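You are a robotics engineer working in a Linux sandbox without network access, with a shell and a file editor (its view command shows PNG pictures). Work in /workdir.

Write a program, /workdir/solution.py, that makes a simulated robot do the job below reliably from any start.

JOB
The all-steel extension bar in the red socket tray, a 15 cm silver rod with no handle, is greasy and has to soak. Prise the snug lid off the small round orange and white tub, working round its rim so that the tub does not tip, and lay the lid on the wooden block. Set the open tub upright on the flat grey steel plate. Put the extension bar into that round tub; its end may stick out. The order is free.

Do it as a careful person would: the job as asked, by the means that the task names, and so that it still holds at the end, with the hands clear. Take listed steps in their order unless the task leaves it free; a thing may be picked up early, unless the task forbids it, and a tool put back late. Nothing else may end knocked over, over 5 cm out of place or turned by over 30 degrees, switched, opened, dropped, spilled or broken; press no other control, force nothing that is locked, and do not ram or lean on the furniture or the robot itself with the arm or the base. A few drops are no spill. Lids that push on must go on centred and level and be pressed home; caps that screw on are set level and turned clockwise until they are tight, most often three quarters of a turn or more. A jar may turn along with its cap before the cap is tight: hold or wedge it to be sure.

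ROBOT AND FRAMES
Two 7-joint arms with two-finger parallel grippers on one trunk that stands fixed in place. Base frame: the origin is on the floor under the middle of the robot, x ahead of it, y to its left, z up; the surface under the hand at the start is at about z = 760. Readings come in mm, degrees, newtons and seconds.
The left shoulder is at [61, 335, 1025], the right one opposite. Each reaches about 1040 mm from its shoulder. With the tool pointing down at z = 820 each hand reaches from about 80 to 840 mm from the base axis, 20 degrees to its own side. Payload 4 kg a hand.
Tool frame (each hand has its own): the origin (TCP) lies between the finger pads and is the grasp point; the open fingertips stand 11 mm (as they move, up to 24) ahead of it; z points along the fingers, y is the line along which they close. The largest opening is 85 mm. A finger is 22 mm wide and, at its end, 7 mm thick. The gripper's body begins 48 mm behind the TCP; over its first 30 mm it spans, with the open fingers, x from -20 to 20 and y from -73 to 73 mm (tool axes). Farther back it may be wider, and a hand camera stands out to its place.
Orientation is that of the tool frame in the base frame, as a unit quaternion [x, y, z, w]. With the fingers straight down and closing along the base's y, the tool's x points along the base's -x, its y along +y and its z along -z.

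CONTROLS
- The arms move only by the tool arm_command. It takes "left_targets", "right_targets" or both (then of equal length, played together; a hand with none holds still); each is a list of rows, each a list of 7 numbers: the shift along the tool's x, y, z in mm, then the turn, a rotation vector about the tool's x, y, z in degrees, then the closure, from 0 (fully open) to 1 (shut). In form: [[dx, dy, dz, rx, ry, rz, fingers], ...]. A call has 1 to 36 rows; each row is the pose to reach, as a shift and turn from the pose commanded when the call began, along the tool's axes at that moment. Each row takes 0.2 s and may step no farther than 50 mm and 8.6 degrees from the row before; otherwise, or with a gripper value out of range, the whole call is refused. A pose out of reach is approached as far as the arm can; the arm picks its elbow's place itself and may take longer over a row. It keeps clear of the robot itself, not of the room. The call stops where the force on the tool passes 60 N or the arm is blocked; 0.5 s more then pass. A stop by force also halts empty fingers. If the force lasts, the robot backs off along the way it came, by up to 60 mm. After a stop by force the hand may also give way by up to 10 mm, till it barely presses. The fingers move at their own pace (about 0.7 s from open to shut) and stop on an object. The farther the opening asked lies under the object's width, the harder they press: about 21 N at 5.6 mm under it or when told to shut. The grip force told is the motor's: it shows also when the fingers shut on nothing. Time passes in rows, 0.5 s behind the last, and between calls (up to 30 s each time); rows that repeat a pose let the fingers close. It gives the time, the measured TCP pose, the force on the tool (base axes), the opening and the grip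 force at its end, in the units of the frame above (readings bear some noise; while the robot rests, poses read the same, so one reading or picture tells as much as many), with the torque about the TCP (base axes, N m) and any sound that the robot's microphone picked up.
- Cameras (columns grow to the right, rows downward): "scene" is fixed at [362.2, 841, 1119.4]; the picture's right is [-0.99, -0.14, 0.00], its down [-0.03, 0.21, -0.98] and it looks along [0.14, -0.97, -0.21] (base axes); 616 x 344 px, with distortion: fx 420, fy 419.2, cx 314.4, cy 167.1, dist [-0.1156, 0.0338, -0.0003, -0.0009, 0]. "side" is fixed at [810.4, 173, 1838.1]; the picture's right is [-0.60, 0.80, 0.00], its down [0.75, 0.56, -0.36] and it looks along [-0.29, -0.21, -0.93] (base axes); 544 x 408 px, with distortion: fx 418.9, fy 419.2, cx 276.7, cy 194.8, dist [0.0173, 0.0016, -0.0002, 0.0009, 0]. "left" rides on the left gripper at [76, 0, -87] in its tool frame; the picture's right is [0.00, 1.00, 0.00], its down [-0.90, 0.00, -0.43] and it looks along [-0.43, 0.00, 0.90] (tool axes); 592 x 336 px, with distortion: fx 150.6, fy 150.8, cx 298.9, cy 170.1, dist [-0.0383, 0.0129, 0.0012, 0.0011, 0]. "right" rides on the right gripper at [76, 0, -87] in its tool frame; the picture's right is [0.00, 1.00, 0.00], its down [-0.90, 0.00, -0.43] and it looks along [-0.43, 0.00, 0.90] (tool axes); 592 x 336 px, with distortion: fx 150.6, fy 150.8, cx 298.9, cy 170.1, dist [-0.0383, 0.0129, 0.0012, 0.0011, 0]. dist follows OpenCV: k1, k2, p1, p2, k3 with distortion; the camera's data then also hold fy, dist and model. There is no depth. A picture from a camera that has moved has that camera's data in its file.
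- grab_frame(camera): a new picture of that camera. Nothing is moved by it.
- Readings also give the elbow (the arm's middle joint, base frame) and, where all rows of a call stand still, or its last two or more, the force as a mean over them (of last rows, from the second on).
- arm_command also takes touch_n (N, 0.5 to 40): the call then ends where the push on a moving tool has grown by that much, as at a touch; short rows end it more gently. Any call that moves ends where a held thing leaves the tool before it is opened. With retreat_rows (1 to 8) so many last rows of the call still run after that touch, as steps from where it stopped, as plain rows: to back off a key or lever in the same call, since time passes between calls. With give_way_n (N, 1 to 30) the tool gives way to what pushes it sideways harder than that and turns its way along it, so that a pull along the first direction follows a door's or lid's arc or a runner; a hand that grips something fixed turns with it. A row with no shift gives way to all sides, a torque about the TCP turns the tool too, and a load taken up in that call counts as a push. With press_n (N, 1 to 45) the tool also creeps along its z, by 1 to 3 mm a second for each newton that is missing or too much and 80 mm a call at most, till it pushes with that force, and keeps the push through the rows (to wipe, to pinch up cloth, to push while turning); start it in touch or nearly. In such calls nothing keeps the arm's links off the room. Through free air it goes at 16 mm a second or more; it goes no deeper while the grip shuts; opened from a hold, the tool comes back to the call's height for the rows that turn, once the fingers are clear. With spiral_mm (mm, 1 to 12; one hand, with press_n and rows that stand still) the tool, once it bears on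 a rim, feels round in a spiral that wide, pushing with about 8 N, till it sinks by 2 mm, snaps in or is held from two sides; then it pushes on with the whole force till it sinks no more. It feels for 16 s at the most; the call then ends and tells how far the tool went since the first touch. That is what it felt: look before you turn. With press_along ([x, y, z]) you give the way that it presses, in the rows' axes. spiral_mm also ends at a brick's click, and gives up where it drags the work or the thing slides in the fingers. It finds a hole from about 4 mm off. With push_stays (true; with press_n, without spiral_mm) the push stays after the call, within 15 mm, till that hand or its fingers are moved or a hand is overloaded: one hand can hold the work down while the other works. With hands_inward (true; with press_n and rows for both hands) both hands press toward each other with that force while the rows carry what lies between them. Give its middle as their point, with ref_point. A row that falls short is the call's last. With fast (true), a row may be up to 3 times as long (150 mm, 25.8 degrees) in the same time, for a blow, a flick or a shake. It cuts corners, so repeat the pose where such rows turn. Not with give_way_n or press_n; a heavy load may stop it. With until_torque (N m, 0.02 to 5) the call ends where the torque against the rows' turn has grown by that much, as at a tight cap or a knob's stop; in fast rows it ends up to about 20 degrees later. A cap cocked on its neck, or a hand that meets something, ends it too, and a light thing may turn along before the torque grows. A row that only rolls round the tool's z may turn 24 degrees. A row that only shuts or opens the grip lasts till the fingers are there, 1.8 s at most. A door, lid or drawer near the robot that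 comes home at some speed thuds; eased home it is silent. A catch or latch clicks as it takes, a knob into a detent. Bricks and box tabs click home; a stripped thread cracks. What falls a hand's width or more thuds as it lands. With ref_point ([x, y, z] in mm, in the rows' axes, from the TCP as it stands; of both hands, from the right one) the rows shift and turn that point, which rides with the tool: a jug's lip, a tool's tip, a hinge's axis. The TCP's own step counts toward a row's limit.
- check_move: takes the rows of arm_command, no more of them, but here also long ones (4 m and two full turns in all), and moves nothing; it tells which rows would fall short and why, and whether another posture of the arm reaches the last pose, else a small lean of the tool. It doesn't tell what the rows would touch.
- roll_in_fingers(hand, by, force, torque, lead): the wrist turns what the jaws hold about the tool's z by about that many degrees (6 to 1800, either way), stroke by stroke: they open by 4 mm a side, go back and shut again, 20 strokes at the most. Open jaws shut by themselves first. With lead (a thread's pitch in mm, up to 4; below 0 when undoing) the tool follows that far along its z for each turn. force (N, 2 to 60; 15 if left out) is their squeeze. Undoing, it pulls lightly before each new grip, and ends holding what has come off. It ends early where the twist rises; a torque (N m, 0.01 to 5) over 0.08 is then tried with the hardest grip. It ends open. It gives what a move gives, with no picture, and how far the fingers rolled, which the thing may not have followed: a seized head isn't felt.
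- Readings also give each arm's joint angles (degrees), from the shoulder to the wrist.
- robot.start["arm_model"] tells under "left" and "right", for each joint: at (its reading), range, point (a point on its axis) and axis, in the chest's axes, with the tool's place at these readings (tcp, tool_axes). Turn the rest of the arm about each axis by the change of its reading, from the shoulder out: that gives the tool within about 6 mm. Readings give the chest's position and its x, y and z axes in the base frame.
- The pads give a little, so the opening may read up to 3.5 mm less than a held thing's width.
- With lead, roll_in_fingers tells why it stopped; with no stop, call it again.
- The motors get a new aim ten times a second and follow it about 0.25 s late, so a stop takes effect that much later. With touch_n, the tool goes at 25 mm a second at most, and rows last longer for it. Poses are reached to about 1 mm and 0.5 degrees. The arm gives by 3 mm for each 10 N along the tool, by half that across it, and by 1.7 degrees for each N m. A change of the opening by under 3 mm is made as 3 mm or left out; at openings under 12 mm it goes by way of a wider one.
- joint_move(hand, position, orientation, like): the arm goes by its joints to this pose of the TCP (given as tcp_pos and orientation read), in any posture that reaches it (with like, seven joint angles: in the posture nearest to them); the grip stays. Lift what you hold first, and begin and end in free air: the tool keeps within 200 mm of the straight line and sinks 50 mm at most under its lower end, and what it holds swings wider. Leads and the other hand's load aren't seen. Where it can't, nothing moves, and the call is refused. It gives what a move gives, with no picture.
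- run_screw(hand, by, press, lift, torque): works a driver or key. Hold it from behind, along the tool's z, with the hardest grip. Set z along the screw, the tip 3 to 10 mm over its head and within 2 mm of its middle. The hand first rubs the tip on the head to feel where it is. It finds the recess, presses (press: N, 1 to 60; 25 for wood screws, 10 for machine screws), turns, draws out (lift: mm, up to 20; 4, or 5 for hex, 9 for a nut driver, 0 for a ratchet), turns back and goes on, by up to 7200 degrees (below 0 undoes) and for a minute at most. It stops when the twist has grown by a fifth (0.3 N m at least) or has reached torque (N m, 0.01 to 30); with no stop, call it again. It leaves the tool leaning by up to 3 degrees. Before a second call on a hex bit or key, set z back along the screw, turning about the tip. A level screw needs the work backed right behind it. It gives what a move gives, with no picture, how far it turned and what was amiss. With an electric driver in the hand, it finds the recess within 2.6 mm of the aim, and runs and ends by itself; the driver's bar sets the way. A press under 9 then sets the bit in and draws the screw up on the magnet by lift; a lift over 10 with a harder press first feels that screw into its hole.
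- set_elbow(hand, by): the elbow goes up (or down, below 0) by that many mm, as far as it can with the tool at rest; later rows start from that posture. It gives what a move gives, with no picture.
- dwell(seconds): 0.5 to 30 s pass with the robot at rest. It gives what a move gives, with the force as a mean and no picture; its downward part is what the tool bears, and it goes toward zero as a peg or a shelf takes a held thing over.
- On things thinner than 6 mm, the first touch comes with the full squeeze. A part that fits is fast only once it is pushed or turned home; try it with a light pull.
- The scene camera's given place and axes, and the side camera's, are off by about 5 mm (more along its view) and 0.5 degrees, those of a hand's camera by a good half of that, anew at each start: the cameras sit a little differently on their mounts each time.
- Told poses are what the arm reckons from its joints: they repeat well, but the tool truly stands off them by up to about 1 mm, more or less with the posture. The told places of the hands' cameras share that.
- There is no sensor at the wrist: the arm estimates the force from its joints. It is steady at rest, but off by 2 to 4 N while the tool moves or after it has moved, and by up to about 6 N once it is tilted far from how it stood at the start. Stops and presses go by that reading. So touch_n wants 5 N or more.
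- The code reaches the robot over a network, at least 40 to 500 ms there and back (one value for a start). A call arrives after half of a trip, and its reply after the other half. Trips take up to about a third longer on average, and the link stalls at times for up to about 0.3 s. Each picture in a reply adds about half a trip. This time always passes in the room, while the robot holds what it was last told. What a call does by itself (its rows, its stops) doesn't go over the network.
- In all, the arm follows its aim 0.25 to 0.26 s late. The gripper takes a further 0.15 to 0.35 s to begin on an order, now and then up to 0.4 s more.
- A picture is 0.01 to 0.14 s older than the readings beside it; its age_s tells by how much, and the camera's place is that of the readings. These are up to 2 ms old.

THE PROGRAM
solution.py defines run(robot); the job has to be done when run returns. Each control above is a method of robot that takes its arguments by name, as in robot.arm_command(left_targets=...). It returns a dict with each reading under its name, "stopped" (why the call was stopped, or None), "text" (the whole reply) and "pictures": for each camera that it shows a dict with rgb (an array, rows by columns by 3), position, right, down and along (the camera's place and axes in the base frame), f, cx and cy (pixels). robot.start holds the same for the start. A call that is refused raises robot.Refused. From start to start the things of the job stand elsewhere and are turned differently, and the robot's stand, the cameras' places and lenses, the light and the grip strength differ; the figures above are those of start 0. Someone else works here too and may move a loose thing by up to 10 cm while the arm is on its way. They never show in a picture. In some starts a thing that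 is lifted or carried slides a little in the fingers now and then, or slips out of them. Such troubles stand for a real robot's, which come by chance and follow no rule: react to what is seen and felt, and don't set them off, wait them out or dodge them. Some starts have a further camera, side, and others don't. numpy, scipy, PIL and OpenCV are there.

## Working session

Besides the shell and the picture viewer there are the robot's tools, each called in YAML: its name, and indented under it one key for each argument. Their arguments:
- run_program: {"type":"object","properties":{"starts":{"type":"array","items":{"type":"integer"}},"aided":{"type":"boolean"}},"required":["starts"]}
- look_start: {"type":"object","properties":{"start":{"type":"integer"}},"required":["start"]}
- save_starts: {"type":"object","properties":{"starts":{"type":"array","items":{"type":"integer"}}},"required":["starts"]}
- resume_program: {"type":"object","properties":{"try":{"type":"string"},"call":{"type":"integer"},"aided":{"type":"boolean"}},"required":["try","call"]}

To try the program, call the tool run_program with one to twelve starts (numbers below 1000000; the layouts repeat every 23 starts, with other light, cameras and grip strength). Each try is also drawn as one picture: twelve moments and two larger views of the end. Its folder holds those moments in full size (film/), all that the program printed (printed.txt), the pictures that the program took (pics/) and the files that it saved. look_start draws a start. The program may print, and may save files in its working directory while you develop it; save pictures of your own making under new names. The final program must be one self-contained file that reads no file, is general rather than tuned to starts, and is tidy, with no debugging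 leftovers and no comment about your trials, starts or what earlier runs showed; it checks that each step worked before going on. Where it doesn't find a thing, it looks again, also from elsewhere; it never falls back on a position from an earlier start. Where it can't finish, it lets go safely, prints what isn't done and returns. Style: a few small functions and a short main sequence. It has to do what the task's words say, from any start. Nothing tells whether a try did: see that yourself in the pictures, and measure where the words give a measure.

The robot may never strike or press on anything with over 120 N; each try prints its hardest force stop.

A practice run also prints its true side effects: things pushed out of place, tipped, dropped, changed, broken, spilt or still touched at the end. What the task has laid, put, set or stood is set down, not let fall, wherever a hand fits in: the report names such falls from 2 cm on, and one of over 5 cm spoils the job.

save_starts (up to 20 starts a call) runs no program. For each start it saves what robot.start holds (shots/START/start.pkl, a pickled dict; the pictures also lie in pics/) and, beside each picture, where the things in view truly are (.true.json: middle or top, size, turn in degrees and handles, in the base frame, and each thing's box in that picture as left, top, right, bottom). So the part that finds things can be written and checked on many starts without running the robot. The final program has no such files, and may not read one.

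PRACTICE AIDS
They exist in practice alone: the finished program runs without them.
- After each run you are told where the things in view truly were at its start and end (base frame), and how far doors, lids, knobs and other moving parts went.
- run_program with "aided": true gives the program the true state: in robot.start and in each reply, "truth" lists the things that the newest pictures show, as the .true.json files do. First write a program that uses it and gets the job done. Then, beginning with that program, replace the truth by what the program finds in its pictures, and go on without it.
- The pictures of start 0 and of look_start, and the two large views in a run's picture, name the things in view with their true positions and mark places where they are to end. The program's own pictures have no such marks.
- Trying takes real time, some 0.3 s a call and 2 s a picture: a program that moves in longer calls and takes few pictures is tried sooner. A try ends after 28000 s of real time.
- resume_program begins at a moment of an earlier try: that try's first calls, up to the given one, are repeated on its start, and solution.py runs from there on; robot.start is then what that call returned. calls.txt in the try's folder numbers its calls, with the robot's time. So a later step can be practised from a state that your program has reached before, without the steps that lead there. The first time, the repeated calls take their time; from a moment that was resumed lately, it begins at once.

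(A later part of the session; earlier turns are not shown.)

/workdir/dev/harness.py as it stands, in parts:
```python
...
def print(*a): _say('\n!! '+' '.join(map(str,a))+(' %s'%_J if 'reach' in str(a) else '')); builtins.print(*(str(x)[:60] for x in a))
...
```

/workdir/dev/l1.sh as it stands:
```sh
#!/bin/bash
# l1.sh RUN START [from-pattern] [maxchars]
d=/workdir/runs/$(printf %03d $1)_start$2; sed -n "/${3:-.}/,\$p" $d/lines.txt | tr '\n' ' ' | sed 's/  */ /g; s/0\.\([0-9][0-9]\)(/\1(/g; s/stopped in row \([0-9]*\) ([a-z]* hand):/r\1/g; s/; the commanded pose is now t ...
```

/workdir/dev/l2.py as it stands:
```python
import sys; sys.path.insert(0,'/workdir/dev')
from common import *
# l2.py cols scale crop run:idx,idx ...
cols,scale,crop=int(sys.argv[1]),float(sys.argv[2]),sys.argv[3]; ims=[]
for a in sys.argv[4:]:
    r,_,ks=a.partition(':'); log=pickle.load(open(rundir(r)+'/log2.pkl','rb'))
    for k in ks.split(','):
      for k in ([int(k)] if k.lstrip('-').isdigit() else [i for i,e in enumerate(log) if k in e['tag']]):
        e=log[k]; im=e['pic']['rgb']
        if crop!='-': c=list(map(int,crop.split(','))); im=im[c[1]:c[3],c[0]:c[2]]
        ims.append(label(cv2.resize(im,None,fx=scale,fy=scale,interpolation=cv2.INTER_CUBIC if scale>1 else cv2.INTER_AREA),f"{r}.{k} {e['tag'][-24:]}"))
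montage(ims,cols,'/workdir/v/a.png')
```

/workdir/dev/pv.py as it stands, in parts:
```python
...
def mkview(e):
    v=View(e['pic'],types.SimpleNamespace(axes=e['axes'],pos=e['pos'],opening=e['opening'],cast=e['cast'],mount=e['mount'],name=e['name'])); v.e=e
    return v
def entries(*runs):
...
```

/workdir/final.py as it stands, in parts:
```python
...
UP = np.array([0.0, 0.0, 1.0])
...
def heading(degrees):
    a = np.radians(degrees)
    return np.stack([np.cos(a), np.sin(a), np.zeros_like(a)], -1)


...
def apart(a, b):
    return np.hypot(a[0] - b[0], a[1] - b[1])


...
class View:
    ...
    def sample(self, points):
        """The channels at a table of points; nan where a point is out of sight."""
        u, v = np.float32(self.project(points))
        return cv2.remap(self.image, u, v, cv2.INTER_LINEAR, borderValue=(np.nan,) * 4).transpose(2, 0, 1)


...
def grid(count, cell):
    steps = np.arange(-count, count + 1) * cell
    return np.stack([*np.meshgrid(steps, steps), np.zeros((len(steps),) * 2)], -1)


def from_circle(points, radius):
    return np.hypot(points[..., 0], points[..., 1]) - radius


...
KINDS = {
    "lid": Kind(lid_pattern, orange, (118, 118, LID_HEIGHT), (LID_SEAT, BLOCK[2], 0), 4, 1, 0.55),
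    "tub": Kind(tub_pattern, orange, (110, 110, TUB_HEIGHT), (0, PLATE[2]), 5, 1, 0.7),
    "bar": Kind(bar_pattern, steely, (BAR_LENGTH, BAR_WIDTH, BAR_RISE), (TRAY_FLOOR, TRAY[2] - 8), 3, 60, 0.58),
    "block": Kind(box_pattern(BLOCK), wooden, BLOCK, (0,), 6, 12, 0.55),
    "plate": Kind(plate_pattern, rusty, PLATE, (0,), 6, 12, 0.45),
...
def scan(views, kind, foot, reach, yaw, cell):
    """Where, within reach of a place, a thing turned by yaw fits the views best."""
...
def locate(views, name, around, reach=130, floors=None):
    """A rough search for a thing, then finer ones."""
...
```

View /workdir/runs/036_start129/film.png

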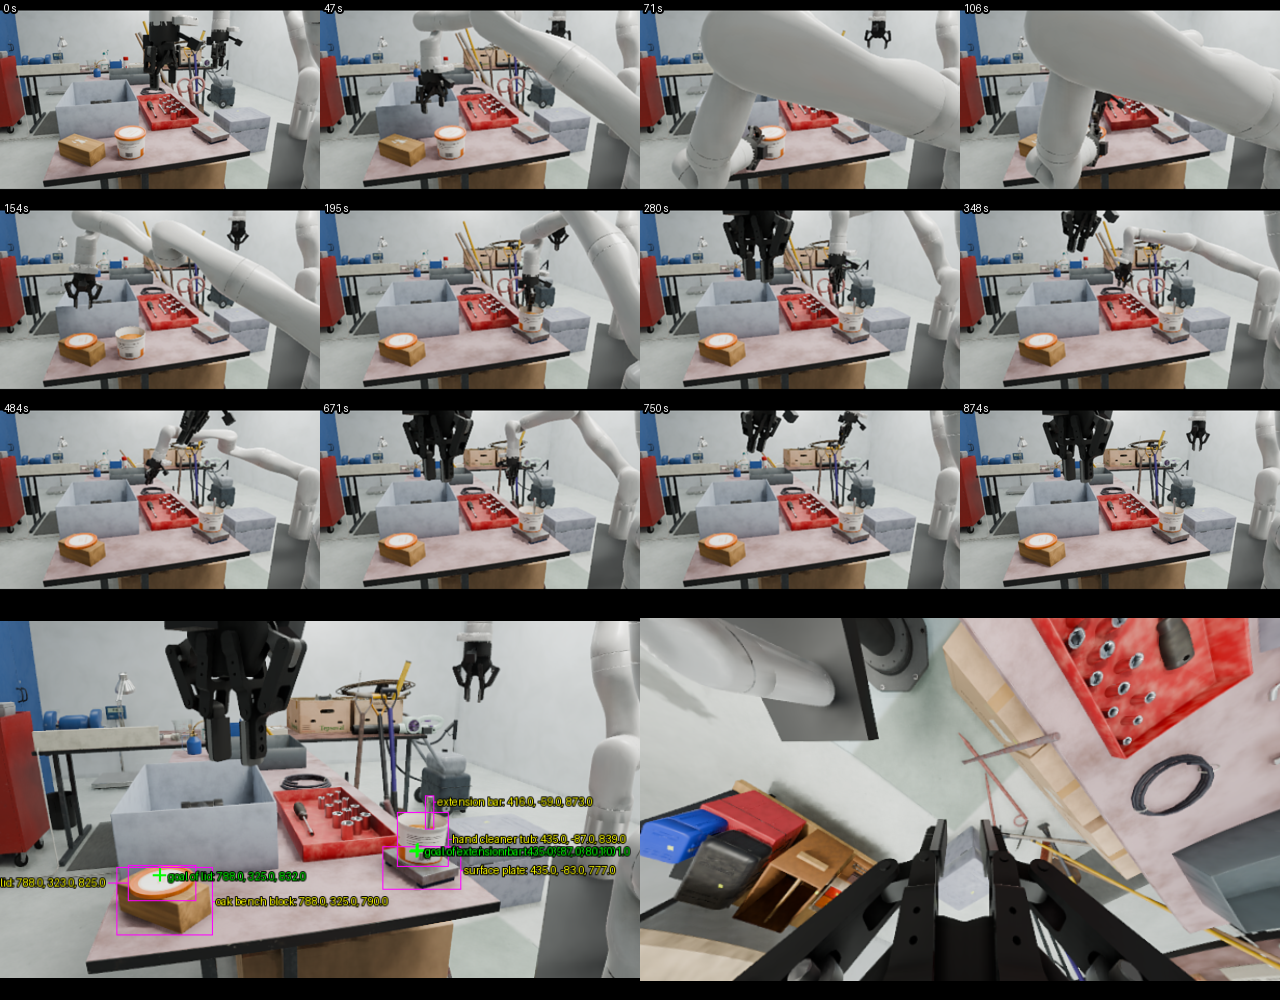

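```bash
cd /workdir && python dev/l2.py 2 1 - 36_129:35,36,38,81 36_131:25,26 36_133:41,42
```

```text
(no output)
```

View /workdir/v/a.png

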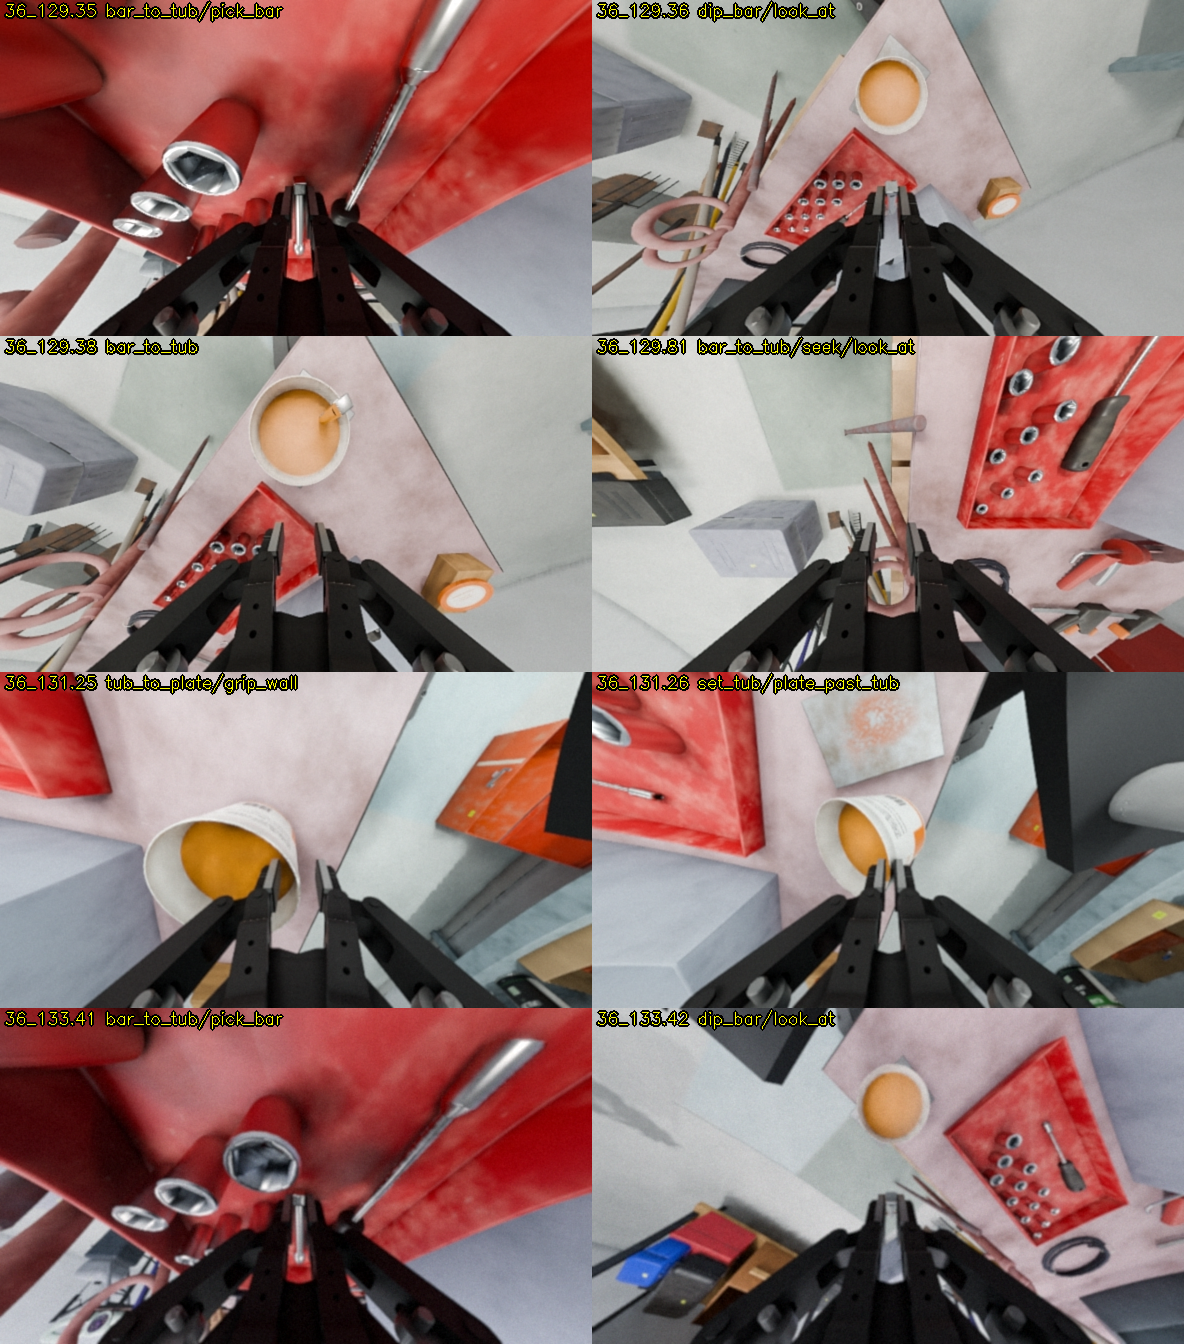

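```bash
cd /workdir && ls runs/036_start133 runs/036_start133/film; sed -n '150,154p;178,183p' runs/036_start133/calls.txt | cut -c1-260; cat runs/036_start133/short.txt | cut -c1-170 | tail -22; dev/l1.sh 35 20 '<tub_to_plate' 1500; grep -o 'tub [0-9,-]* t[0-9]*' runs/035_start{3,9,14}/lines.txt | cut -d/ -f2- | sed 's/.lines.txt//' | tr '\n' ' '
```

```text
runs/036_start133:
calls.txt
film
film.png
lines.txt
log2.pkl
pics
printed.txt
short.txt
solution.py

runs/036_start133/film:
00_0s.png
01_35s.png
02_56s.png
03_80s.png
04_105s.png
05_140s.png
06_166s.png
07_208s.png
08_262s.png
09_326s.png
10_384s.png
11_454s.png
150 238.5 s check_move
151 240.5 s arm_command
152 243.3 s arm_command
153 245.1 s arm_command
154 245.2 s check_move
178 277.5 s grab_frame
179 277.6 s check_move
180 280.2 s arm_command
181 281.6 s arm_command
182 281.7 s check_move
183 289.2 s arm_command
8 park right [-25, 13, -1, 74, 0, 92, 114]
13 park left [-24, 12, 0, 74, 0, 92, 115]
21 park right [-24, 12, 0, 74, 0, 92, 115]
66 park right [-27, 13, -3, 74, 0, 92, 114]
84 [88, 58, 94, 91, -58, 93, -175] left hand would fall short: row 2, 3, 4 (row 2: joint 6, 7 at its end (1 is at the shoulder); short by 98.0 mm and 18.0 degrees; anothe
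111 park left [-23, 13, 1, 74, 0, 92, 115]
143 [13, 74, 7, 1, -8, 79, 166] right hand would fall short: row 3, 4 (row 3: joint 4, 7 at its end (1 is at the shoulder); short by 33.0 mm and 7.0 degrees; no clear pos
162 [13, 75, -58, 1, 57, 79, 165] right hand would fall short: row 2, 3, 4 (row 2: joint 4 at its end (1 is at the shoulder); short by 33.0 mm and 6.0 degrees; no clear p
198 [-14, 70, -71, 53, 77, 54, 151] right hand would fall short: row 3, 4 (row 3: joint 7 at its end (1 is at the shoulder); short by 27.0 mm and 6.0 degrees; another pos
217 [-13, 68, -66, 55, 73, 51, 151] right hand would fall short: row 3, 4 (row 3: joint 7 at its end (1 is at the shoulder); short by 27.0 mm and 6.0 degrees; no clear po
236 [-13, 66, -61, 55, 67, 48, 152] right hand would fall short: row 3, 4 (row 3: joint 7 at its end (1 is at the shoulder); short by 28.0 mm and 6.0 degrees; no clear po
255 [-11, 64, -56, 54, 63, 46, 153] right hand would fall short: row 3, 4 (row 3: joint 7 at its end (1 is at the shoulder); short by 29.0 mm and 6.0 degrees; no clear po
288 [-9, 61, -47, 55, 53, 42, 157] right hand would fall short: row 3, 4 (row 3: joint 7 at its end (1 is at the shoulder); short by 32.0 mm and 7.0 degrees; no clear pos
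308 park right [-24, 12, 0, 74, 0, 92, 114]
<tub_to_plate #83 155s> tub17:94(-1,-1^0) plate18:63(-2,-2) <grip_wall #89 163s> tub19:92(0,-1^0) tub20:76(0,-2^0) {tub 508,79,821 t5} op 4.4 [54, 36, 38, 99, -26, 54, 115] <set_tub #100 182s> {tub 443,55,805 t0} [stop#102 r8 the held thing left the tool; ] !! Setback: the left hand was stopped (r8 the held thing left the tool) <tub_to_plate #103 185s> tub21:95(-1,-1^0) tub22:94(-2,-1^0) plate23:63(-2,-2) <grip_wall #112 193s> {tub 457,4,805 t0} {tub 460,-5,805 t0} tub24:91(0,3^0) tub24:90(0,1^0) !! Setback: the tub has moved <tub_to_plate #116 197s> {tub 460,-8,805 t0} tub25:94(-1,-1^0) plate26:63(-2,-2) <grip_wall #122 203s> tub27:92(0,-1^0) tub28:76(0,-2^0) {tub 455,-8,816 t6} op 4.8 [65, 36, 38, 97, -27, 54, 102] <set_tub #130 214s> {tub 368,49,805 t1} [stop#132 r4 the held thing left the tool; ] !! Setback: the left hand was stopped (r4 the held thing left the tool) <tub_to_plate #133 217s> tub29:85(1,-1^0) tub30:95(-2,-1^0) plate31:60(-2,-2) <grip_wall #142 224s> tub32:92(-2,0^0) tub33:77(-3,0^0) {tub 370,46,815 t6} op 4.0 [64, 34, 30, 100, -22, 50, 125] <set_tub #150 234s> {tub 370,46,879 t5} plate34:64(-1,-2) {tub 322,-53,878 t5} plate35:33(-67,-42) {tub 321,-52,840 t2} <tub_to_plate #159 248s> tub36:94(-3,-1^34) <bar_to_tub #162 251s> tub37:94(-1,-1^34) bar39:83(1,0) <pick_bar #171 266s> bar40:68(3,-1) bar41:77(2,-2) fix z772 s0 err[-3 0 -1] opts96 best-62 tail138 {bar 748,-296,839 t0} op 18.1 [17, 60, 33, 50, -16, 60, -41] <dip_bar #185 289s> {bar 580,-274,1063 t18}
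035_start3:tub 607,251,821 t5 035_start3:tub 428,84,879 t5 035_start3:tub 333,-6,880 t5 035_start3:tub 336,-8,840 t2 035_start9:tub 545,203,805 t1 035_start9:tub 541,205,820 t5 035_start9:tub 432,97,880 t5 035_start9:tub 341,5,880 t5 035_start9:tub 344,3,840 t2 035_start14:tub 645,210,821 t5 035_start14:tub 511,20,880 t5 035_start14:tub 435,-87,879 t5 035_start14:tub 435,-85,840 t2 
```

View /workdir/runs/036_start133/film.png

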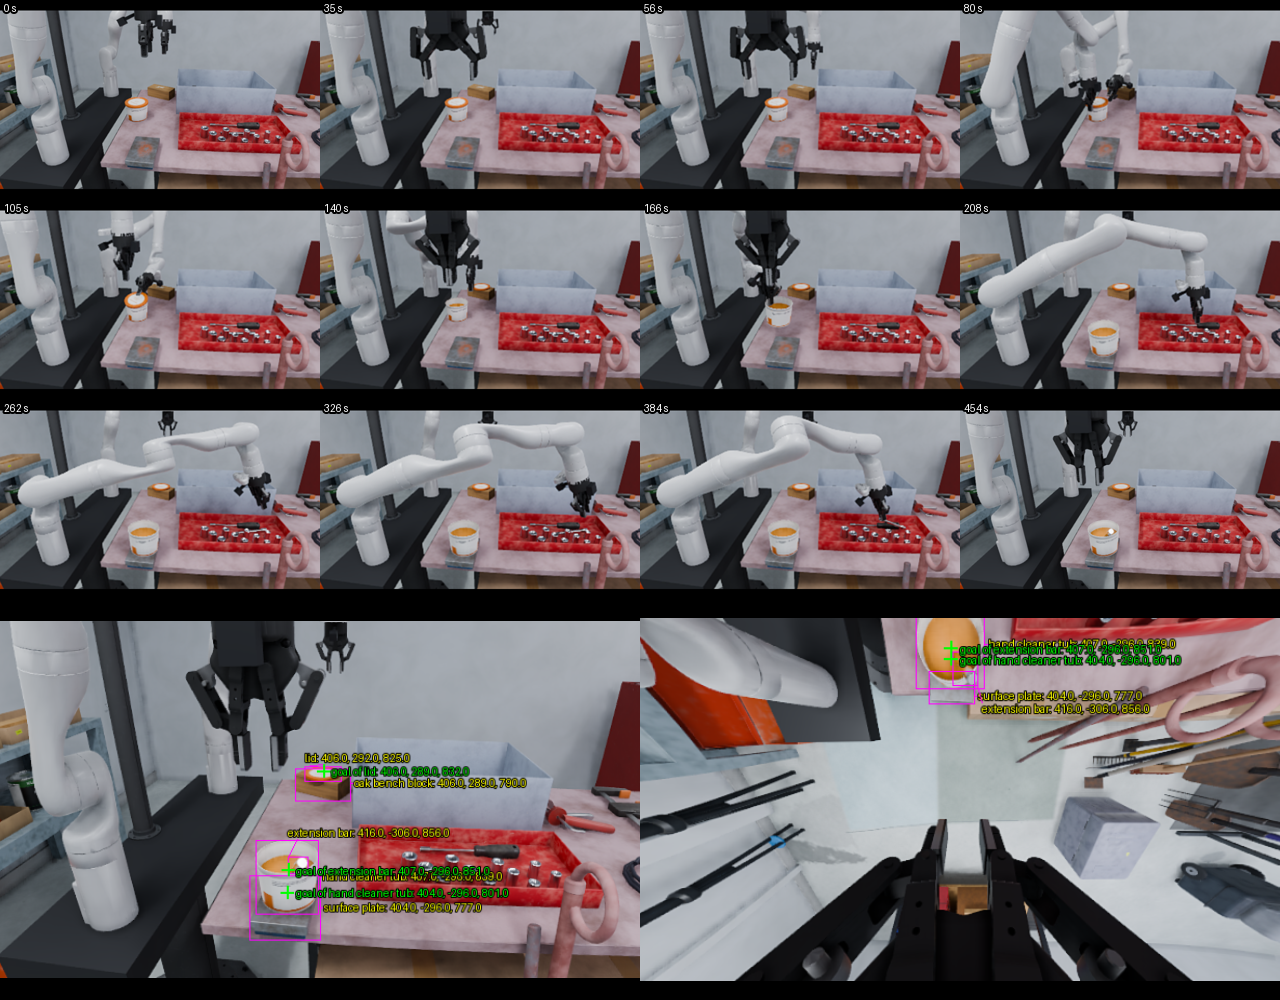

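```bash
cd /workdir && cp solution.py /tmp/sol_keep.py && cat > solution.py <<'EOF'
import numpy as np
from scipy.spatial.transform import Rotation as R
def run(robot):
    rep=robot.start
    def show(rep):
        b=[t for t in rep.get('truth',[]) if t['name']=='extension bar']
        print(rep['right_tcp_pos'],rep['right_contact_force'],[round(j) for j in rep['right_joint angles']],b and (b[0]['centre'],b[0]['tilt'],b[0]['yaw']),rep['stopped'] and rep['stopped'][:60])
    show(rep)
    A=R.from_quat(rep['right_orientation']).as_matrix(); print(A.round(2).T, rep['right_elbow'])
    for k in range(7):
        A=R.from_quat(rep['right_orientation']).as_matrix()
        c=1-28/85.3 if rep['right_opening']>20 else 1
        d=(10 if c<1 else 8)
        rep=robot.arm_command(right_targets=[[*(A.T@[0,0,-d*s]),0,0,0,c] for s in(.5,1)]); show(rep)
        if k==6: robot.grab_frame(camera='right'); robot.grab_frame(camera='scene')
EOF
```

```text
(no output)
```

resume_program:
  try: "036_start133"
  call: 151
  aided: true

```text
start 133: the program ran to its end; ended at 247 s after 9 calls; force stops 0; side effects: socket tray is still touched; picture: runs/037_start133/film.png
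truly, at the start (base frame, mm): lid middle [316.0, -9.0, 848.0], turned 147.0 degrees; oak bench block middle [406.0, 289.0, 790.0], turned -25.0 degrees; hand cleaner tub middle [316.0, -9.0, 805.0], turned 147.0 degrees; surface plate middle [404.0, -296.0, 777.0], turned 88.0 degrees; extension bar middle [790.0, -130.0, 773.0], turned 180.0 degrees; castor wheel middle [610.0, 220.0, 816.0], turned 89.0 degrees; drive socket middle [640.0, -153.0, 786.0], turned 90.0 degrees; grey tub middle [760.0, 220.0, 840.0], turned 90.0 degrees; drive socket middle [670.0, -189.0, 786.0], turned 90.0 degrees; pipe elbow middle [760.0, 220.0, 789.0], turned 91.0 degrees
truly, at the end (base frame, mm): lid middle [406.0, 292.0, 825.0], turned -174.0 degrees; oak bench block middle [406.0, 289.0, 790.0], turned -25.0 degrees; hand cleaner tub middle [407.0, -296.0, 839.0], turned 145.0 degrees; surface plate middle [404.0, -296.0, 777.0], turned 88.0 degrees; extension bar middle [856.0, -111.0, 773.0], turned -168.0 degrees; socket tray middle [770.0, -130.0, 782.0], turned 90.0 degrees; drive socket middle [825.0, -152.0, 784.0], turned 90.0 degrees; nut driver middle [790.0, -70.0, 779.0], turned 178.0 degrees; drive socket middle [730.0, -153.0, 785.0], turned 90.0 degrees; drive socket middle [760.0, -189.0, 785.0], turned 90.0 degrees; drive socket middle [850.0, -189.0, 784.0], turned 90.0 degrees; drive socket middle [790.0, -225.0, 784.0], turned 90.0 degrees; drive socket middle [910.0, -153.0, 783.0], turned 90.0 degrees; drive socket middle [880.0, -225.0, 783.0], turned 90.0 degrees; drive socket middle [700.0, -225.0, 786.0], turned 90.0 degrees; drive socket middle [670.0, -189.0, 786.0], turned 90.0 degrees
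[791.4, -126.5, 857.4] [0.2, 1.4, -0.1] [-2, 69, -60, 50, 64, 65, 149] ([856.0, -111.0, 773.0], 11, -168.0) None
[[-0.92 -0.2  -0.35]
 [-0.21  0.98 -0.  ]
 [ 0.34  0.07 -0.94]] [448.9, -352.0, 1182.9]
[791.5, -126.4, 846.8] [-0.1, 0.0, -0.2] [-2, 69, -59, 51, 65, 64, 149] ([856.0, -111.0, 773.0], 11, -168.0) None
[791.2, -126.2, 836.6] [0.5, 0.9, -0.3] [-2, 70, -60, 51, 66, 63, 148] ([856.0, -111.0, 773.0], 11, -168.0) None
[791.6, -125.9, 827.3] [1.4, 0.9, -0.3] [-2, 71, -59, 52, 66, 62, 148] ([856.0, -111.0, 773.0], 11, -168.0) None
[791.4, -125.7, 817.8] [0.7, 1.2, 0.9] [-2, 71, -59, 52, 67, 61, 147] ([856.0, -111.0, 773.0], 11, -168.0) None
[793.0, -125.2, 817.3] [-2.9, 0.6, 10.6] [-2, 71, -58, 53, 68, 60, 146] ([856.0, -111.0, 773.0], 11, -168.0) None
[793.5, -124.8, 816.9] [-6.7, 1.1, 20.3] [-2, 71, -58, 54, 68, 60, 145] ([856.0, -111.0, 773.0], 11, -168.0) None
[795.3, -124.2, 816.3] [-8.6, -0.1, 31.9] [-2, 71, -57, 54, 69, 59, 144] ([856.0, -111.0, 773.0], 11, -168.0) None
```

resume_program:
  try: "036_start133"
  call: 180
  aided: true

```text
start 133: the program ran to its end; ended at 287 s after 9 calls; force stops 0; side effects: lot extension bar is still touched; picture: runs/038_start133/film.png
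truly, at the start (base frame, mm): lid middle [316.0, -9.0, 848.0], turned 147.0 degrees; oak bench block middle [406.0, 289.0, 790.0], turned -25.0 degrees; hand cleaner tub middle [316.0, -9.0, 805.0], turned 147.0 degrees; surface plate middle [404.0, -296.0, 777.0], turned 88.0 degrees; extension bar middle [790.0, -130.0, 773.0], turned 180.0 degrees; castor wheel middle [610.0, 220.0, 816.0], turned 89.0 degrees; drive socket middle [640.0, -153.0, 786.0], turned 90.0 degrees; grey tub middle [760.0, 220.0, 840.0], turned 90.0 degrees; drive socket middle [670.0, -189.0, 786.0], turned 90.0 degrees; pipe elbow middle [760.0, 220.0, 789.0], turned 91.0 degrees
truly, at the end (base frame, mm): lid middle [406.0, 292.0, 825.0], turned -174.0 degrees; oak bench block middle [406.0, 289.0, 790.0], turned -25.0 degrees; hand cleaner tub middle [407.0, -296.0, 839.0], turned 145.0 degrees; surface plate middle [404.0, -296.0, 777.0], turned 88.0 degrees; extension bar middle [387.0, -266.0, 912.0], turned -60.0 degrees; drive socket middle [640.0, -153.0, 786.0], turned 90.0 degrees; drive socket middle [670.0, -189.0, 786.0], turned 90.0 degrees; drive socket middle [700.0, -225.0, 786.0], turned 90.0 degrees; drive socket middle [730.0, -153.0, 785.0], turned 90.0 degrees; drive socket middle [760.0, -189.0, 785.0], turned 90.0 degrees; drive socket middle [790.0, -225.0, 784.0], turned 90.0 degrees
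[396.3, -281.3, 1045.3] [-0.6, 0.8, -0.7] [-58, 62, -96, 89, 17, 91, 83] ([386.0, -264.0, 968.0], 94, -62.0) None
[[-0.35  0.61  0.71]
 [ 0.87  0.5   0.  ]
 [-0.35  0.62 -0.7 ]] [246.9, -649.0, 1225.9]
[396.0, -281.5, 1036.7] [-0.4, 1.2, -1.2] [-58, 63, -95, 90, 18, 90, 84] ([386.0, -264.0, 960.0], 94, -62.0) None
[397.0, -281.7, 1029.1] [0.1, -0.9, -0.9] [-58, 64, -95, 90, 18, 90, 84] ([387.0, -264.0, 952.0], 94, -60.0) None
[396.3, -282.4, 1020.6] [1.0, -0.6, -1.5] [-58, 64, -94, 91, 19, 89, 84] ([386.0, -265.0, 944.0], 94, -61.0) None
[396.8, -281.6, 1013.3] [1.1, -0.7, -1.5] [-58, 65, -94, 92, 19, 88, 84] ([387.0, -265.0, 936.0], 94, -62.0) None
[397.1, -281.9, 1004.7] [0.0, -0.1, -1.7] [-58, 66, -93, 92, 20, 87, 85] ([387.0, -265.0, 928.0], 93, -61.0) None
[396.1, -281.8, 996.5] [0.5, 0.1, -1.2] [-58, 66, -92, 93, 21, 86, 85] ([387.0, -265.0, 920.0], 93, -62.0) None
[396.5, -281.8, 989.0] [-0.4, 0.7, -2.2] [-58, 67, -92, 94, 21, 86, 85] ([387.0, -266.0, 912.0], 93, -62.0) None
```

```bash
cd /workdir && ls runs/037_start133/pics | tail -5; python dev/l2.py 2 2 150,60,450,280 36_133:35,40; python - <<'EOF'
import cv2,glob
a=cv2.imread('/workdir/v/a.png'); f=sorted(glob.glob('/workdir/runs/037_start133/pics/*right.png'))[-1]
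b=cv2.resize(cv2.imread(f),None,fx=2,fy=2,interpolation=cv2.INTER_CUBIC)[150:620]
b=cv2.copyMakeBorder(b,0,0,0,max(0,a.shape[1]-b.shape[1]),0)[:,:a.shape[1]]
cv2.imwrite('/workdir/v/b.png',cv2.vconcat([a,b]))
EOF
```

```text
188_right.json
188_right.png
189_scene.json
189_scene.png
```

View /workdir/v/b.png

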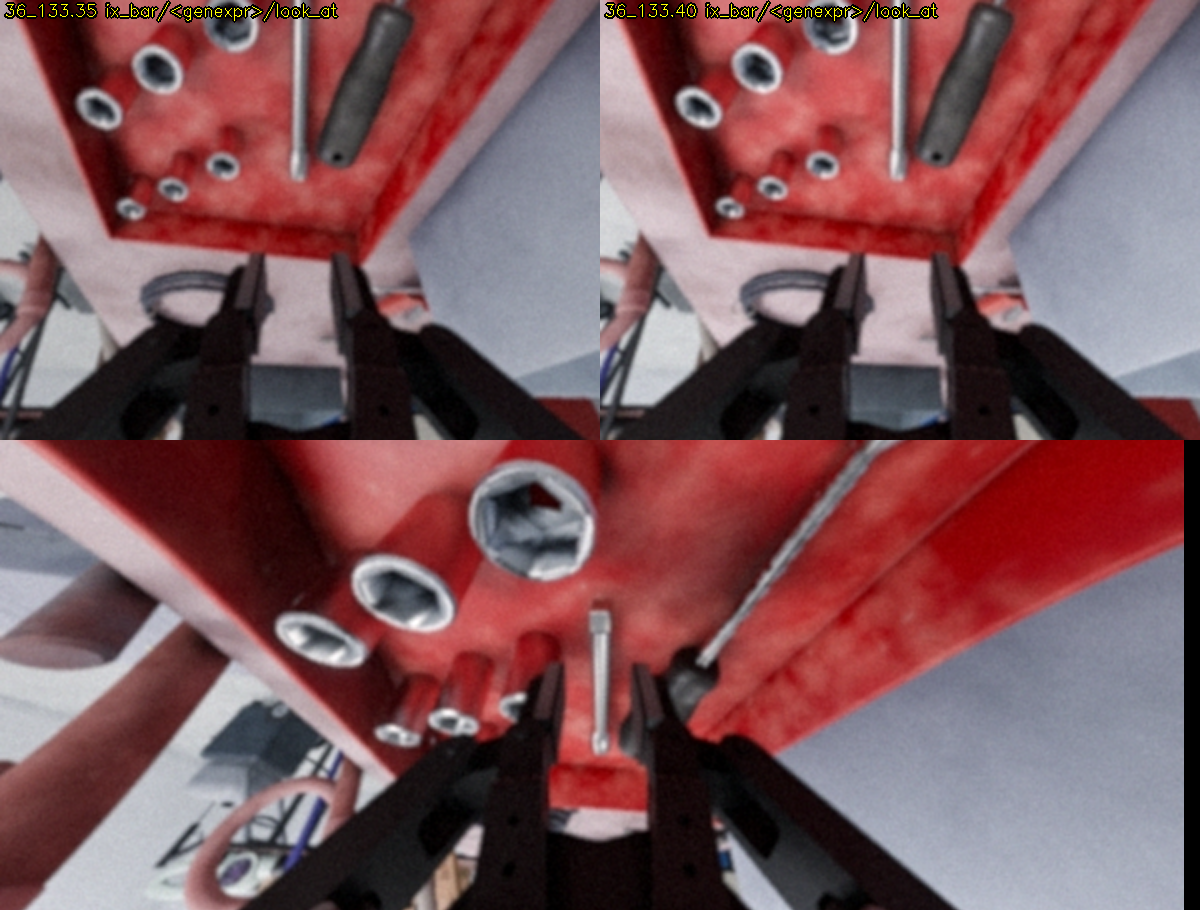

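```bash
cd /workdir && cat > solution.py <<'EOF'
def run(robot):
    rep=robot.start
    def show(rep):
        b=[t for t in rep.get('truth',[]) if t['name']=='hand cleaner tub']
        print(rep['time_s'],rep['left_tcp_pos'],rep['left_contact_force'],rep['left_ft_torque'],rep['left_opening'],b and (b[0]['centre'],b[0]['tilt']))
    show(rep)
    r=robot.grab_frame(camera='scene'); print([(t['centre'],t['tilt']) for t in r['truth'] if t['name']=='hand cleaner tub'])
EOF
sed -n '120,129p' runs/036_start131/calls.txt | tr '\n' '|'; python - <<'EOF'
import glob,re
for f in sorted(glob.glob('/workdir/runs/03[1-6]_*/lines.txt')):
    s=open(f).read().replace('\n',' ')
    for m in re.finditer(r'<(\w+) #(\d+) \d+s>([^<]*?)\[stop#(\d+) stopped in row (\d+) \((\w+) hand\): the held',s):
        print(f.split('/')[3][1:].replace('_start','_'),m[1][:7],'+%d'%(int(m[4])-int(m[2])),'r'+m[5],end=' | ')
EOF
python dev/l2.py 4 1 150,60,450,280 36_130:plate_past 36_128:plate_past 36_131:plate_past 36_132:plate_past 36_136:plate_past 36_127:plate_past
```

```text
120 196.5 s arm_command|121 196.6 s grab_frame|122 198.1 s arm_command|123 200.1 s arm_command|124 200.2 s check_move|125 202.4 s arm_command|126 202.5 s grab_frame|127 203.0 s check_move|128 204.6 s arm_command|129 206.0 s arm_command|31_12 dip_bar +2 r6 | 31_18 pick_ba +11 r5 | 31_20 pick_ba +11 r5 | 31_22 pick_ba +11 r5 | 32_18 set_tub +2 r4 | 33_105 pick_ba +13 r7 | 33_105 pick_ba +13 r5 | 33_108 set_tub +2 r8 | 33_110 dip_bar +2 r5 | 34_120 set_tub +2 r8 | 34_124 dip_bar +2 r7 | 34_126 pick_ba +13 r3 | 35_20 set_tub +2 r8 | 35_20 set_tub +2 r4 | 36_127 pick_ba +13 r6 | 36_127 pick_ba +13 r8 | 36_131 set_tub +2 r4 | 36_131 set_tub +5 r6 | 36_132 set_tub +2 r5 | 36_136 set_tub +2 r5 | 36_136 set_tub +2 r5 | 
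```

resume_program:
  try: "036_start131"
  call: 126
  aided: true

```text
start 131: the program ran to its end; ended at 203 s after 1 calls; force stops 0; side effects: filler tub is still touched; picture: runs/039_start131/film.png
truly, at the start (base frame, mm): lid middle [584.0, 202.0, 848.0], turned -164.0 degrees; oak bench block middle [791.0, 453.0, 790.0], turned -34.0 degrees; hand cleaner tub middle [584.0, 202.0, 805.0], turned -164.0 degrees; surface plate middle [409.0, 36.0, 777.0], turned -14.0 degrees; extension bar middle [785.0, -191.0, 773.0], turned 135.0 degrees; drive socket middle [663.0, -101.0, 786.0], turned 45.0 degrees; drive socket middle [658.0, -148.0, 786.0], turned 45.0 degrees; drive socket middle [654.0, -195.0, 786.0], turned 45.0 degrees
truly, at the end (base frame, mm): lid middle [791.0, 453.0, 825.0], turned -111.0 degrees; oak bench block middle [791.0, 453.0, 790.0], turned -34.0 degrees; hand cleaner tub middle [473.0, 141.0, 839.0], turned -161.0 degrees; surface plate middle [409.0, 36.0, 777.0], turned -14.0 degrees; extension bar middle [785.0, -191.0, 773.0], turned 135.0 degrees; drive socket middle [663.0, -101.0, 786.0], turned 45.0 degrees; drive socket middle [658.0, -148.0, 786.0], turned 45.0 degrees; drive socket middle [654.0, -195.0, 786.0], turned 45.0 degrees; drive socket middle [726.0, -165.0, 785.0], turned 45.0 degrees
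202.5 [455.7, 151.2, 924.0] [2.3, -1.2, -9.6] [0.29, 0.48, 0.05] 7.2 ([473.0, 141.0, 839.0], 34)
[([473.0, 141.0, 839.0], 34)]
```

View /workdir/v/a.png

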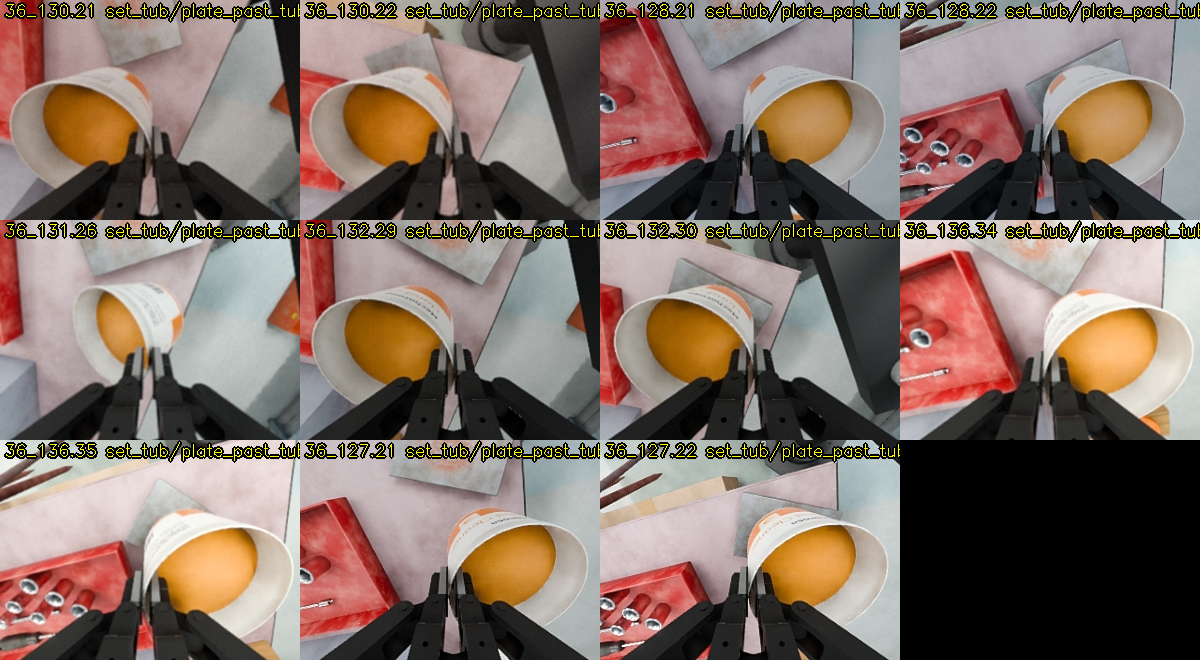

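```bash
cd /workdir && cp /tmp/sol_keep.py solution.py && cat dev/pv.py dev/common.py | head -50; cat > dev/t_hang.py <<'EOF'
from pv import *
out=[]
for n,e in entries(28,29,31,32,33,34,35,36):
    if e['tag'].endswith('plate_past_tub'):
        v=mkview(e); r=[]
        for s in(1,-1):
            foot=e['pos']+s*e['axes'][:,1]*52.5-UP*85
            f=scan([v],KINDS['tub'],foot,12,0,3); r.append((f.score,apart(f.foot,foot)))
        out.append((*max(r),n))
out.sort(); print(len(out),['%s %.2f %d'%(n,s,d) for s,d,n in out[:8]],np.median([o[0] for o in out]),max(o[1] for o in out))
EOF
cat > dev/t_shows.py <<'EOF'
from pv import *
import warnings; warnings.simplefilter('ignore')
data=[]; E=list(entries(28,29,31,32,33,34,35,36))
for i,(n,e) in enumerate(E):
    if e['tag'].split('/')[-1]=='bar_to_tub':
        run=n.split('.')[0]; k=int(n.split('.')[1]); same=[(int(m.split('.')[1]),x) for m,x in E if m.split('.')[0]==run]
        last=k==max(j for j,_ in same); first=not any('dip_bar' in x['tag'] for j,x in same if j<k)
        lab=1 if last or (run=='36_129' and not first) else 0
        v=mkview(e); f=locate([v],'tub',v.pos,130,[34])
        data.append((n,lab,v,f.foot))
def meas(v,tub,radii,zs,ch=slice(0,3),lag=8):
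    rings=heading(np.arange(0.,360,3))*np.array(radii)[:,None,None]+UP*np.array(zs)[:,None,None]
    ring=v.sample(tub+rings)[ch].mean(1)
    return np.nanmax(abs(ring-(np.roll(ring,lag,1)+np.roll(ring,-lag,1))/2).sum(0))
def rep(name,f):
    r=[(f(v,t),n,l) for n,l,v,t in data]; P=sorted(x for x in r if x[2]); N=sorted((x for x in r if not x[2]),reverse=True)
    print(name,len(P),len(N),'P',' '.join('%s:%.2f'%(n,s) for s,n,_ in P[:4]),'| N',' '.join('%s:%.2f'%(n,s) for s,n,_ in N[:4]),'med %.2f %.2f'%(P[len(P)//2][0],N[len(N)//2][0]))
paste=lambda v,t:meas(v,t,np.arange(36,47,2),[58]*6)
wall=lambda v,t:meas(v,t,[52]*4,[72,76,80,84])
rim=lambda v,t:meas(v,t,[50,52,54],[89]*3)
rep('paste',paste); rep('wall',wall); rep('rim',rim)
rep('sum',lambda v,t:paste(v,t)+rim(v,t)); rep('max',lambda v,t:max(paste(v,t),rim(v,t)))
rep('in',lambda v,t:meas(v,t,np.arange(20,33,2),[58]*7,lag=12))
import pickle; pickle.dump([(n,l,t) for n,l,v,t in data],open('/tmp/shows.pkl','wb'))
EOF
cd dev; python t_hang.py; python t_shows.py
```

```text
from common import *
import sys,time,collections,types
exec(open('/workdir/final.py').read())
NAME={'lid':'lid','tub':'hand cleaner tub','block':'oak bench block','plate':'surface plate','bar':'extension bar'}
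def mkview(e):
    v=View(e['pic'],types.SimpleNamespace(axes=e['axes'],pos=e['pos'],opening=e['opening'],cast=e['cast'],mount=e['mount'],name=e['name'])); v.e=e
    return v
def entries(*runs):
    for r in runs:
        for d in ([rundir(r)] if '_' in str(r) else sorted(glob.glob(f'/workdir/runs/{int(r):03d}_*'))):
            n=d[15:].replace('start','')
            if os.path.exists(d+'/log2.pkl'):
                for k,e in enumerate(pickle.load(open(d+'/log2.pkl','rb'))): yield '%s.%d'%(n,k),e
            elif os.path.exists(d+'/log.pkl'):
                casts={}
                for k,(tag,pic,T,seen,tcp) in enumerate(pickle.load(open(d+'/log.pkl','rb'))):
                    key=round(pic['f'],2),round(pic['cx'],2)
                    if key not in casts: casts[key]=colour_cast(pic)
                    yield '%s.%d'%(n,k),dict(pic=pic,axes=pic['tool'],pos=tcp,opening=pic['opening'],cast=casts[key],mount=np.zeros(3),name='',T=T,tag=tag)
def true(T,name):
    if name in('tray','bin'):
        b=T['extension bar']; a=heading(b['yaw']); n=heading(b['yaw']-90); c=at(b['centre'],BENCH)
        return (c+20*a if name=='tray' else c+30*a+350*n),b['yaw']
    t=T[NAME[name]]; return at(t['centre'],t['foot_top_z'][0]),t['yaw']
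import pickle, json, glob, os
import numpy as np, cv2
from PIL import Image
def load(s):
    return pickle.load(open(f'/workdir/shots/{s}/start.pkl','rb'))
def truth(s):
    T={}
    for f in glob.glob(f'/workdir/shots/{s}/pics/*.true.json'):
        for t in json.load(open(f))['things']:
            T[t['name']]=t
    return T
def starts():
    return sorted(int(x) for x in os.listdir('/workdir/shots'))
def montage(ims, cols, path, scale=1):
    h=max(i.shape[0] for i in ims); w=max(i.shape[1] for i in ims)
    rows=(len(ims)+cols-1)//cols
    M=np.zeros((rows*h,cols*w,3),np.uint8)
    for k,i in enumerate(ims):
        if i.ndim==2: i=np.dstack([i]*3)
        r,c=divmod(k,cols); M[r*h:r*h+i.shape[0],c*w:c*w+i.shape[1]]=i
    if scale!=1: M=cv2.resize(M,None,fx=scale,fy=scale,interpolation=cv2.INTER_CUBIC if scale>1 else cv2.INTER_AREA)
    Image.fromarray(M).save(path)
def label(im,t):
    im=np.ascontiguousarray(im).copy()
    cv2.putText(im,str(t),(4,16),cv2.FONT_HERSHEY_SIMPLEX,0.55,(0,0,0),3); cv2.putText(im,str(t),(4,16),cv2.FONT_HERSHEY_SIMPLEX,0.55,(255,255,0),1)
    return im
176 ['36_131.26 0.26 10', '28_34.28 0.58 12', '28_34.29 0.59 11', '28_28.26 0.60 7', '29_4.30 0.61 5', '29_4.31 0.61 4', '34_125.22 0.61 9', '31_15.22 0.67 2'] 0.7175845 12.0
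paste 83 149 P 36_129.58:0.43 36_129.98:0.45 36_129.118:0.50 36_129.38:0.51 | N 28_4.66:1.95 28_4.46:1.95 33_106.120:0.98 33_106.102:0.98 med 1.78 0.29
wall 83 149 P 33_113.36:0.14 29_50.46:0.16 32_16.39:0.19 34_123.32:0.19 | N 33_106.96:1.15 33_106.120:1.13 33_106.108:1.13 33_106.132:1.12 med 0.31 0.18
rim 83 149 P 33_113.36:0.10 29_50.46:0.16 31_13.33:0.18 29_34.41:0.19 | N 33_106.138:1.07 33_106.132:1.05 33_106.108:1.04 33_106.114:1.04 med 0.31 0.11
sum 83 149 P 36_129.58:0.74 36_129.98:0.78 36_129.118:0.81 36_129.138:0.82 | N 28_4.66:2.37 28_4.46:2.37 33_106.138:2.03 33_106.114:2.02 med 2.09 0.41
max 83 149 P 36_129.58:0.43 36_129.98:0.45 36_129.118:0.50 36_129.38:0.51 | N 28_4.66:1.95 28_4.46:1.95 33_106.138:1.07 33_106.132:1.05 med 1.78 0.30
in 83 149 P 36_129.138:0.43 36_129.98:0.44 36_129.118:0.44 36_129.58:0.45 | N 28_4.66:1.35 28_4.46:1.34 33_106.102:0.89 33_106.108:0.87 med 1.17 0.08
```

```bash
cd /workdir/dev && sed -i "s/        lab=1 if last or (run=='36_129' and not first) else 0/        if run in('33_106','28_4'): continue\n        lab=1 if last or (run=='36_129' and not first) else 0/; s/in P\[:4\]/in [p for p in P if '129' not in p[1]][:3]+[p for p in P if '129' in p[1]][:1]/" t_shows.py && sed -i "/^rep('paste'/,\$d" t_shows.py && cat >> t_shows.py <<'EOF'
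rep('paste',paste)
for lo,hi,lag in((20,33,12),(26,39,10),(28,43,10),(30,41,8),(10,23,20)):
    r=np.arange(lo,hi,2); rep('in%d-%d'%(lo,hi),lambda v,t:meas(v,t,r,[58]*len(r),lag=lag))
def blob(v,t,R=42,k=15):
    g=grid(24,2); im=v.sample(t+UP*58+g)[:3]; ins=from_circle(g,R)<0
    im=np.float32([np.where(from_circle(g,R+2)<0,c,np.nan) for c in im])
    x,y=g[...,0]/50,g[...,1]/50; A=np.stack([np.ones_like(x),x,y,x*x,x*y,y*y],-1)
    ok=ins&np.isfinite(im[0]); res=np.zeros_like(x)
    for c in im: res[ok]+=abs(c[ok]-A[ok]@np.linalg.lstsq(A[ok],c[ok],rcond=None)[0])
    return np.percentile(res[ok],98)
for R in(38,42,45): rep('blob%d'%R,lambda v,t:blob(v,t,R))
EOF
python t_shows.py; cd ..; python dev/l2.py 4 2 225,20,375,170 36_129:38,58 36_128:-1 35_20:-1 36_133:37 36_130:-1 35_3:-1 35_9:-1
```

```text
paste 82 137 P 32_19.38:1.08 31_19.33:1.10 29_72.33:1.20 36_129.58:0.43 | N 33_110.25:0.47 36_133.25:0.43 31_18.25:0.40 33_113.29:0.40 med 1.78 0.29
in20-33 82 137 P 31_19.33:0.68 33_117.34:0.69 32_19.38:0.76 36_129.138:0.43 | N 34_122.25:0.14 36_133.66:0.12 33_105.25:0.12 29_69.25:0.12 med 1.17 0.07
in26-39 82 137 P 32_19.38:0.89 31_19.33:0.91 29_72.33:1.01 36_129.98:0.88 | N 33_105.25:0.18 33_105.37:0.17 33_105.31:0.17 32_2.25:0.17 med 1.64 0.09
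in28-43 82 137 P 32_19.38:0.96 31_19.33:1.02 29_72.33:1.12 36_129.58:0.88 | N 33_113.29:0.30 33_105.25:0.30 28_52.27:0.28 32_18.144:0.28 med 1.76 0.14
in30-41 82 137 P 31_19.33:0.96 32_19.38:1.04 29_72.33:1.09 36_129.138:1.00 | N 33_105.25:0.23 36_133.66:0.20 29_52.27:0.19 33_105.37:0.19 med 1.74 0.10
in10-23 82 137 P 32_19.38:0.43 31_22.39:0.44 31_13.33:0.47 36_129.38:0.04 | N 34_122.25:0.12 31_18.25:0.10 29_52.27:0.09 36_133.66:0.09 med 0.62 0.06
blob38 82 137 P 31_19.33:0.58 33_112.32:0.60 29_72.33:0.61 36_129.58:0.36 | N 33_105.25:0.18 36_133.66:0.18 33_113.29:0.17 32_18.56:0.17 med 0.86 0.11
blob42 82 137 P 33_112.32:0.65 31_19.33:0.65 29_72.33:0.67 36_129.58:0.46 | N 33_105.37:0.46 33_105.31:0.45 33_105.25:0.43 33_113.29:0.37 med 0.96 0.21
blob45 82 137 P 31_19.33:0.72 29_72.33:0.75 32_19.38:0.77 36_129.58:0.66 | N 34_124.31:0.78 33_113.29:0.77 33_117.27:0.73 32_18.56:0.70 med 1.10 0.40
```

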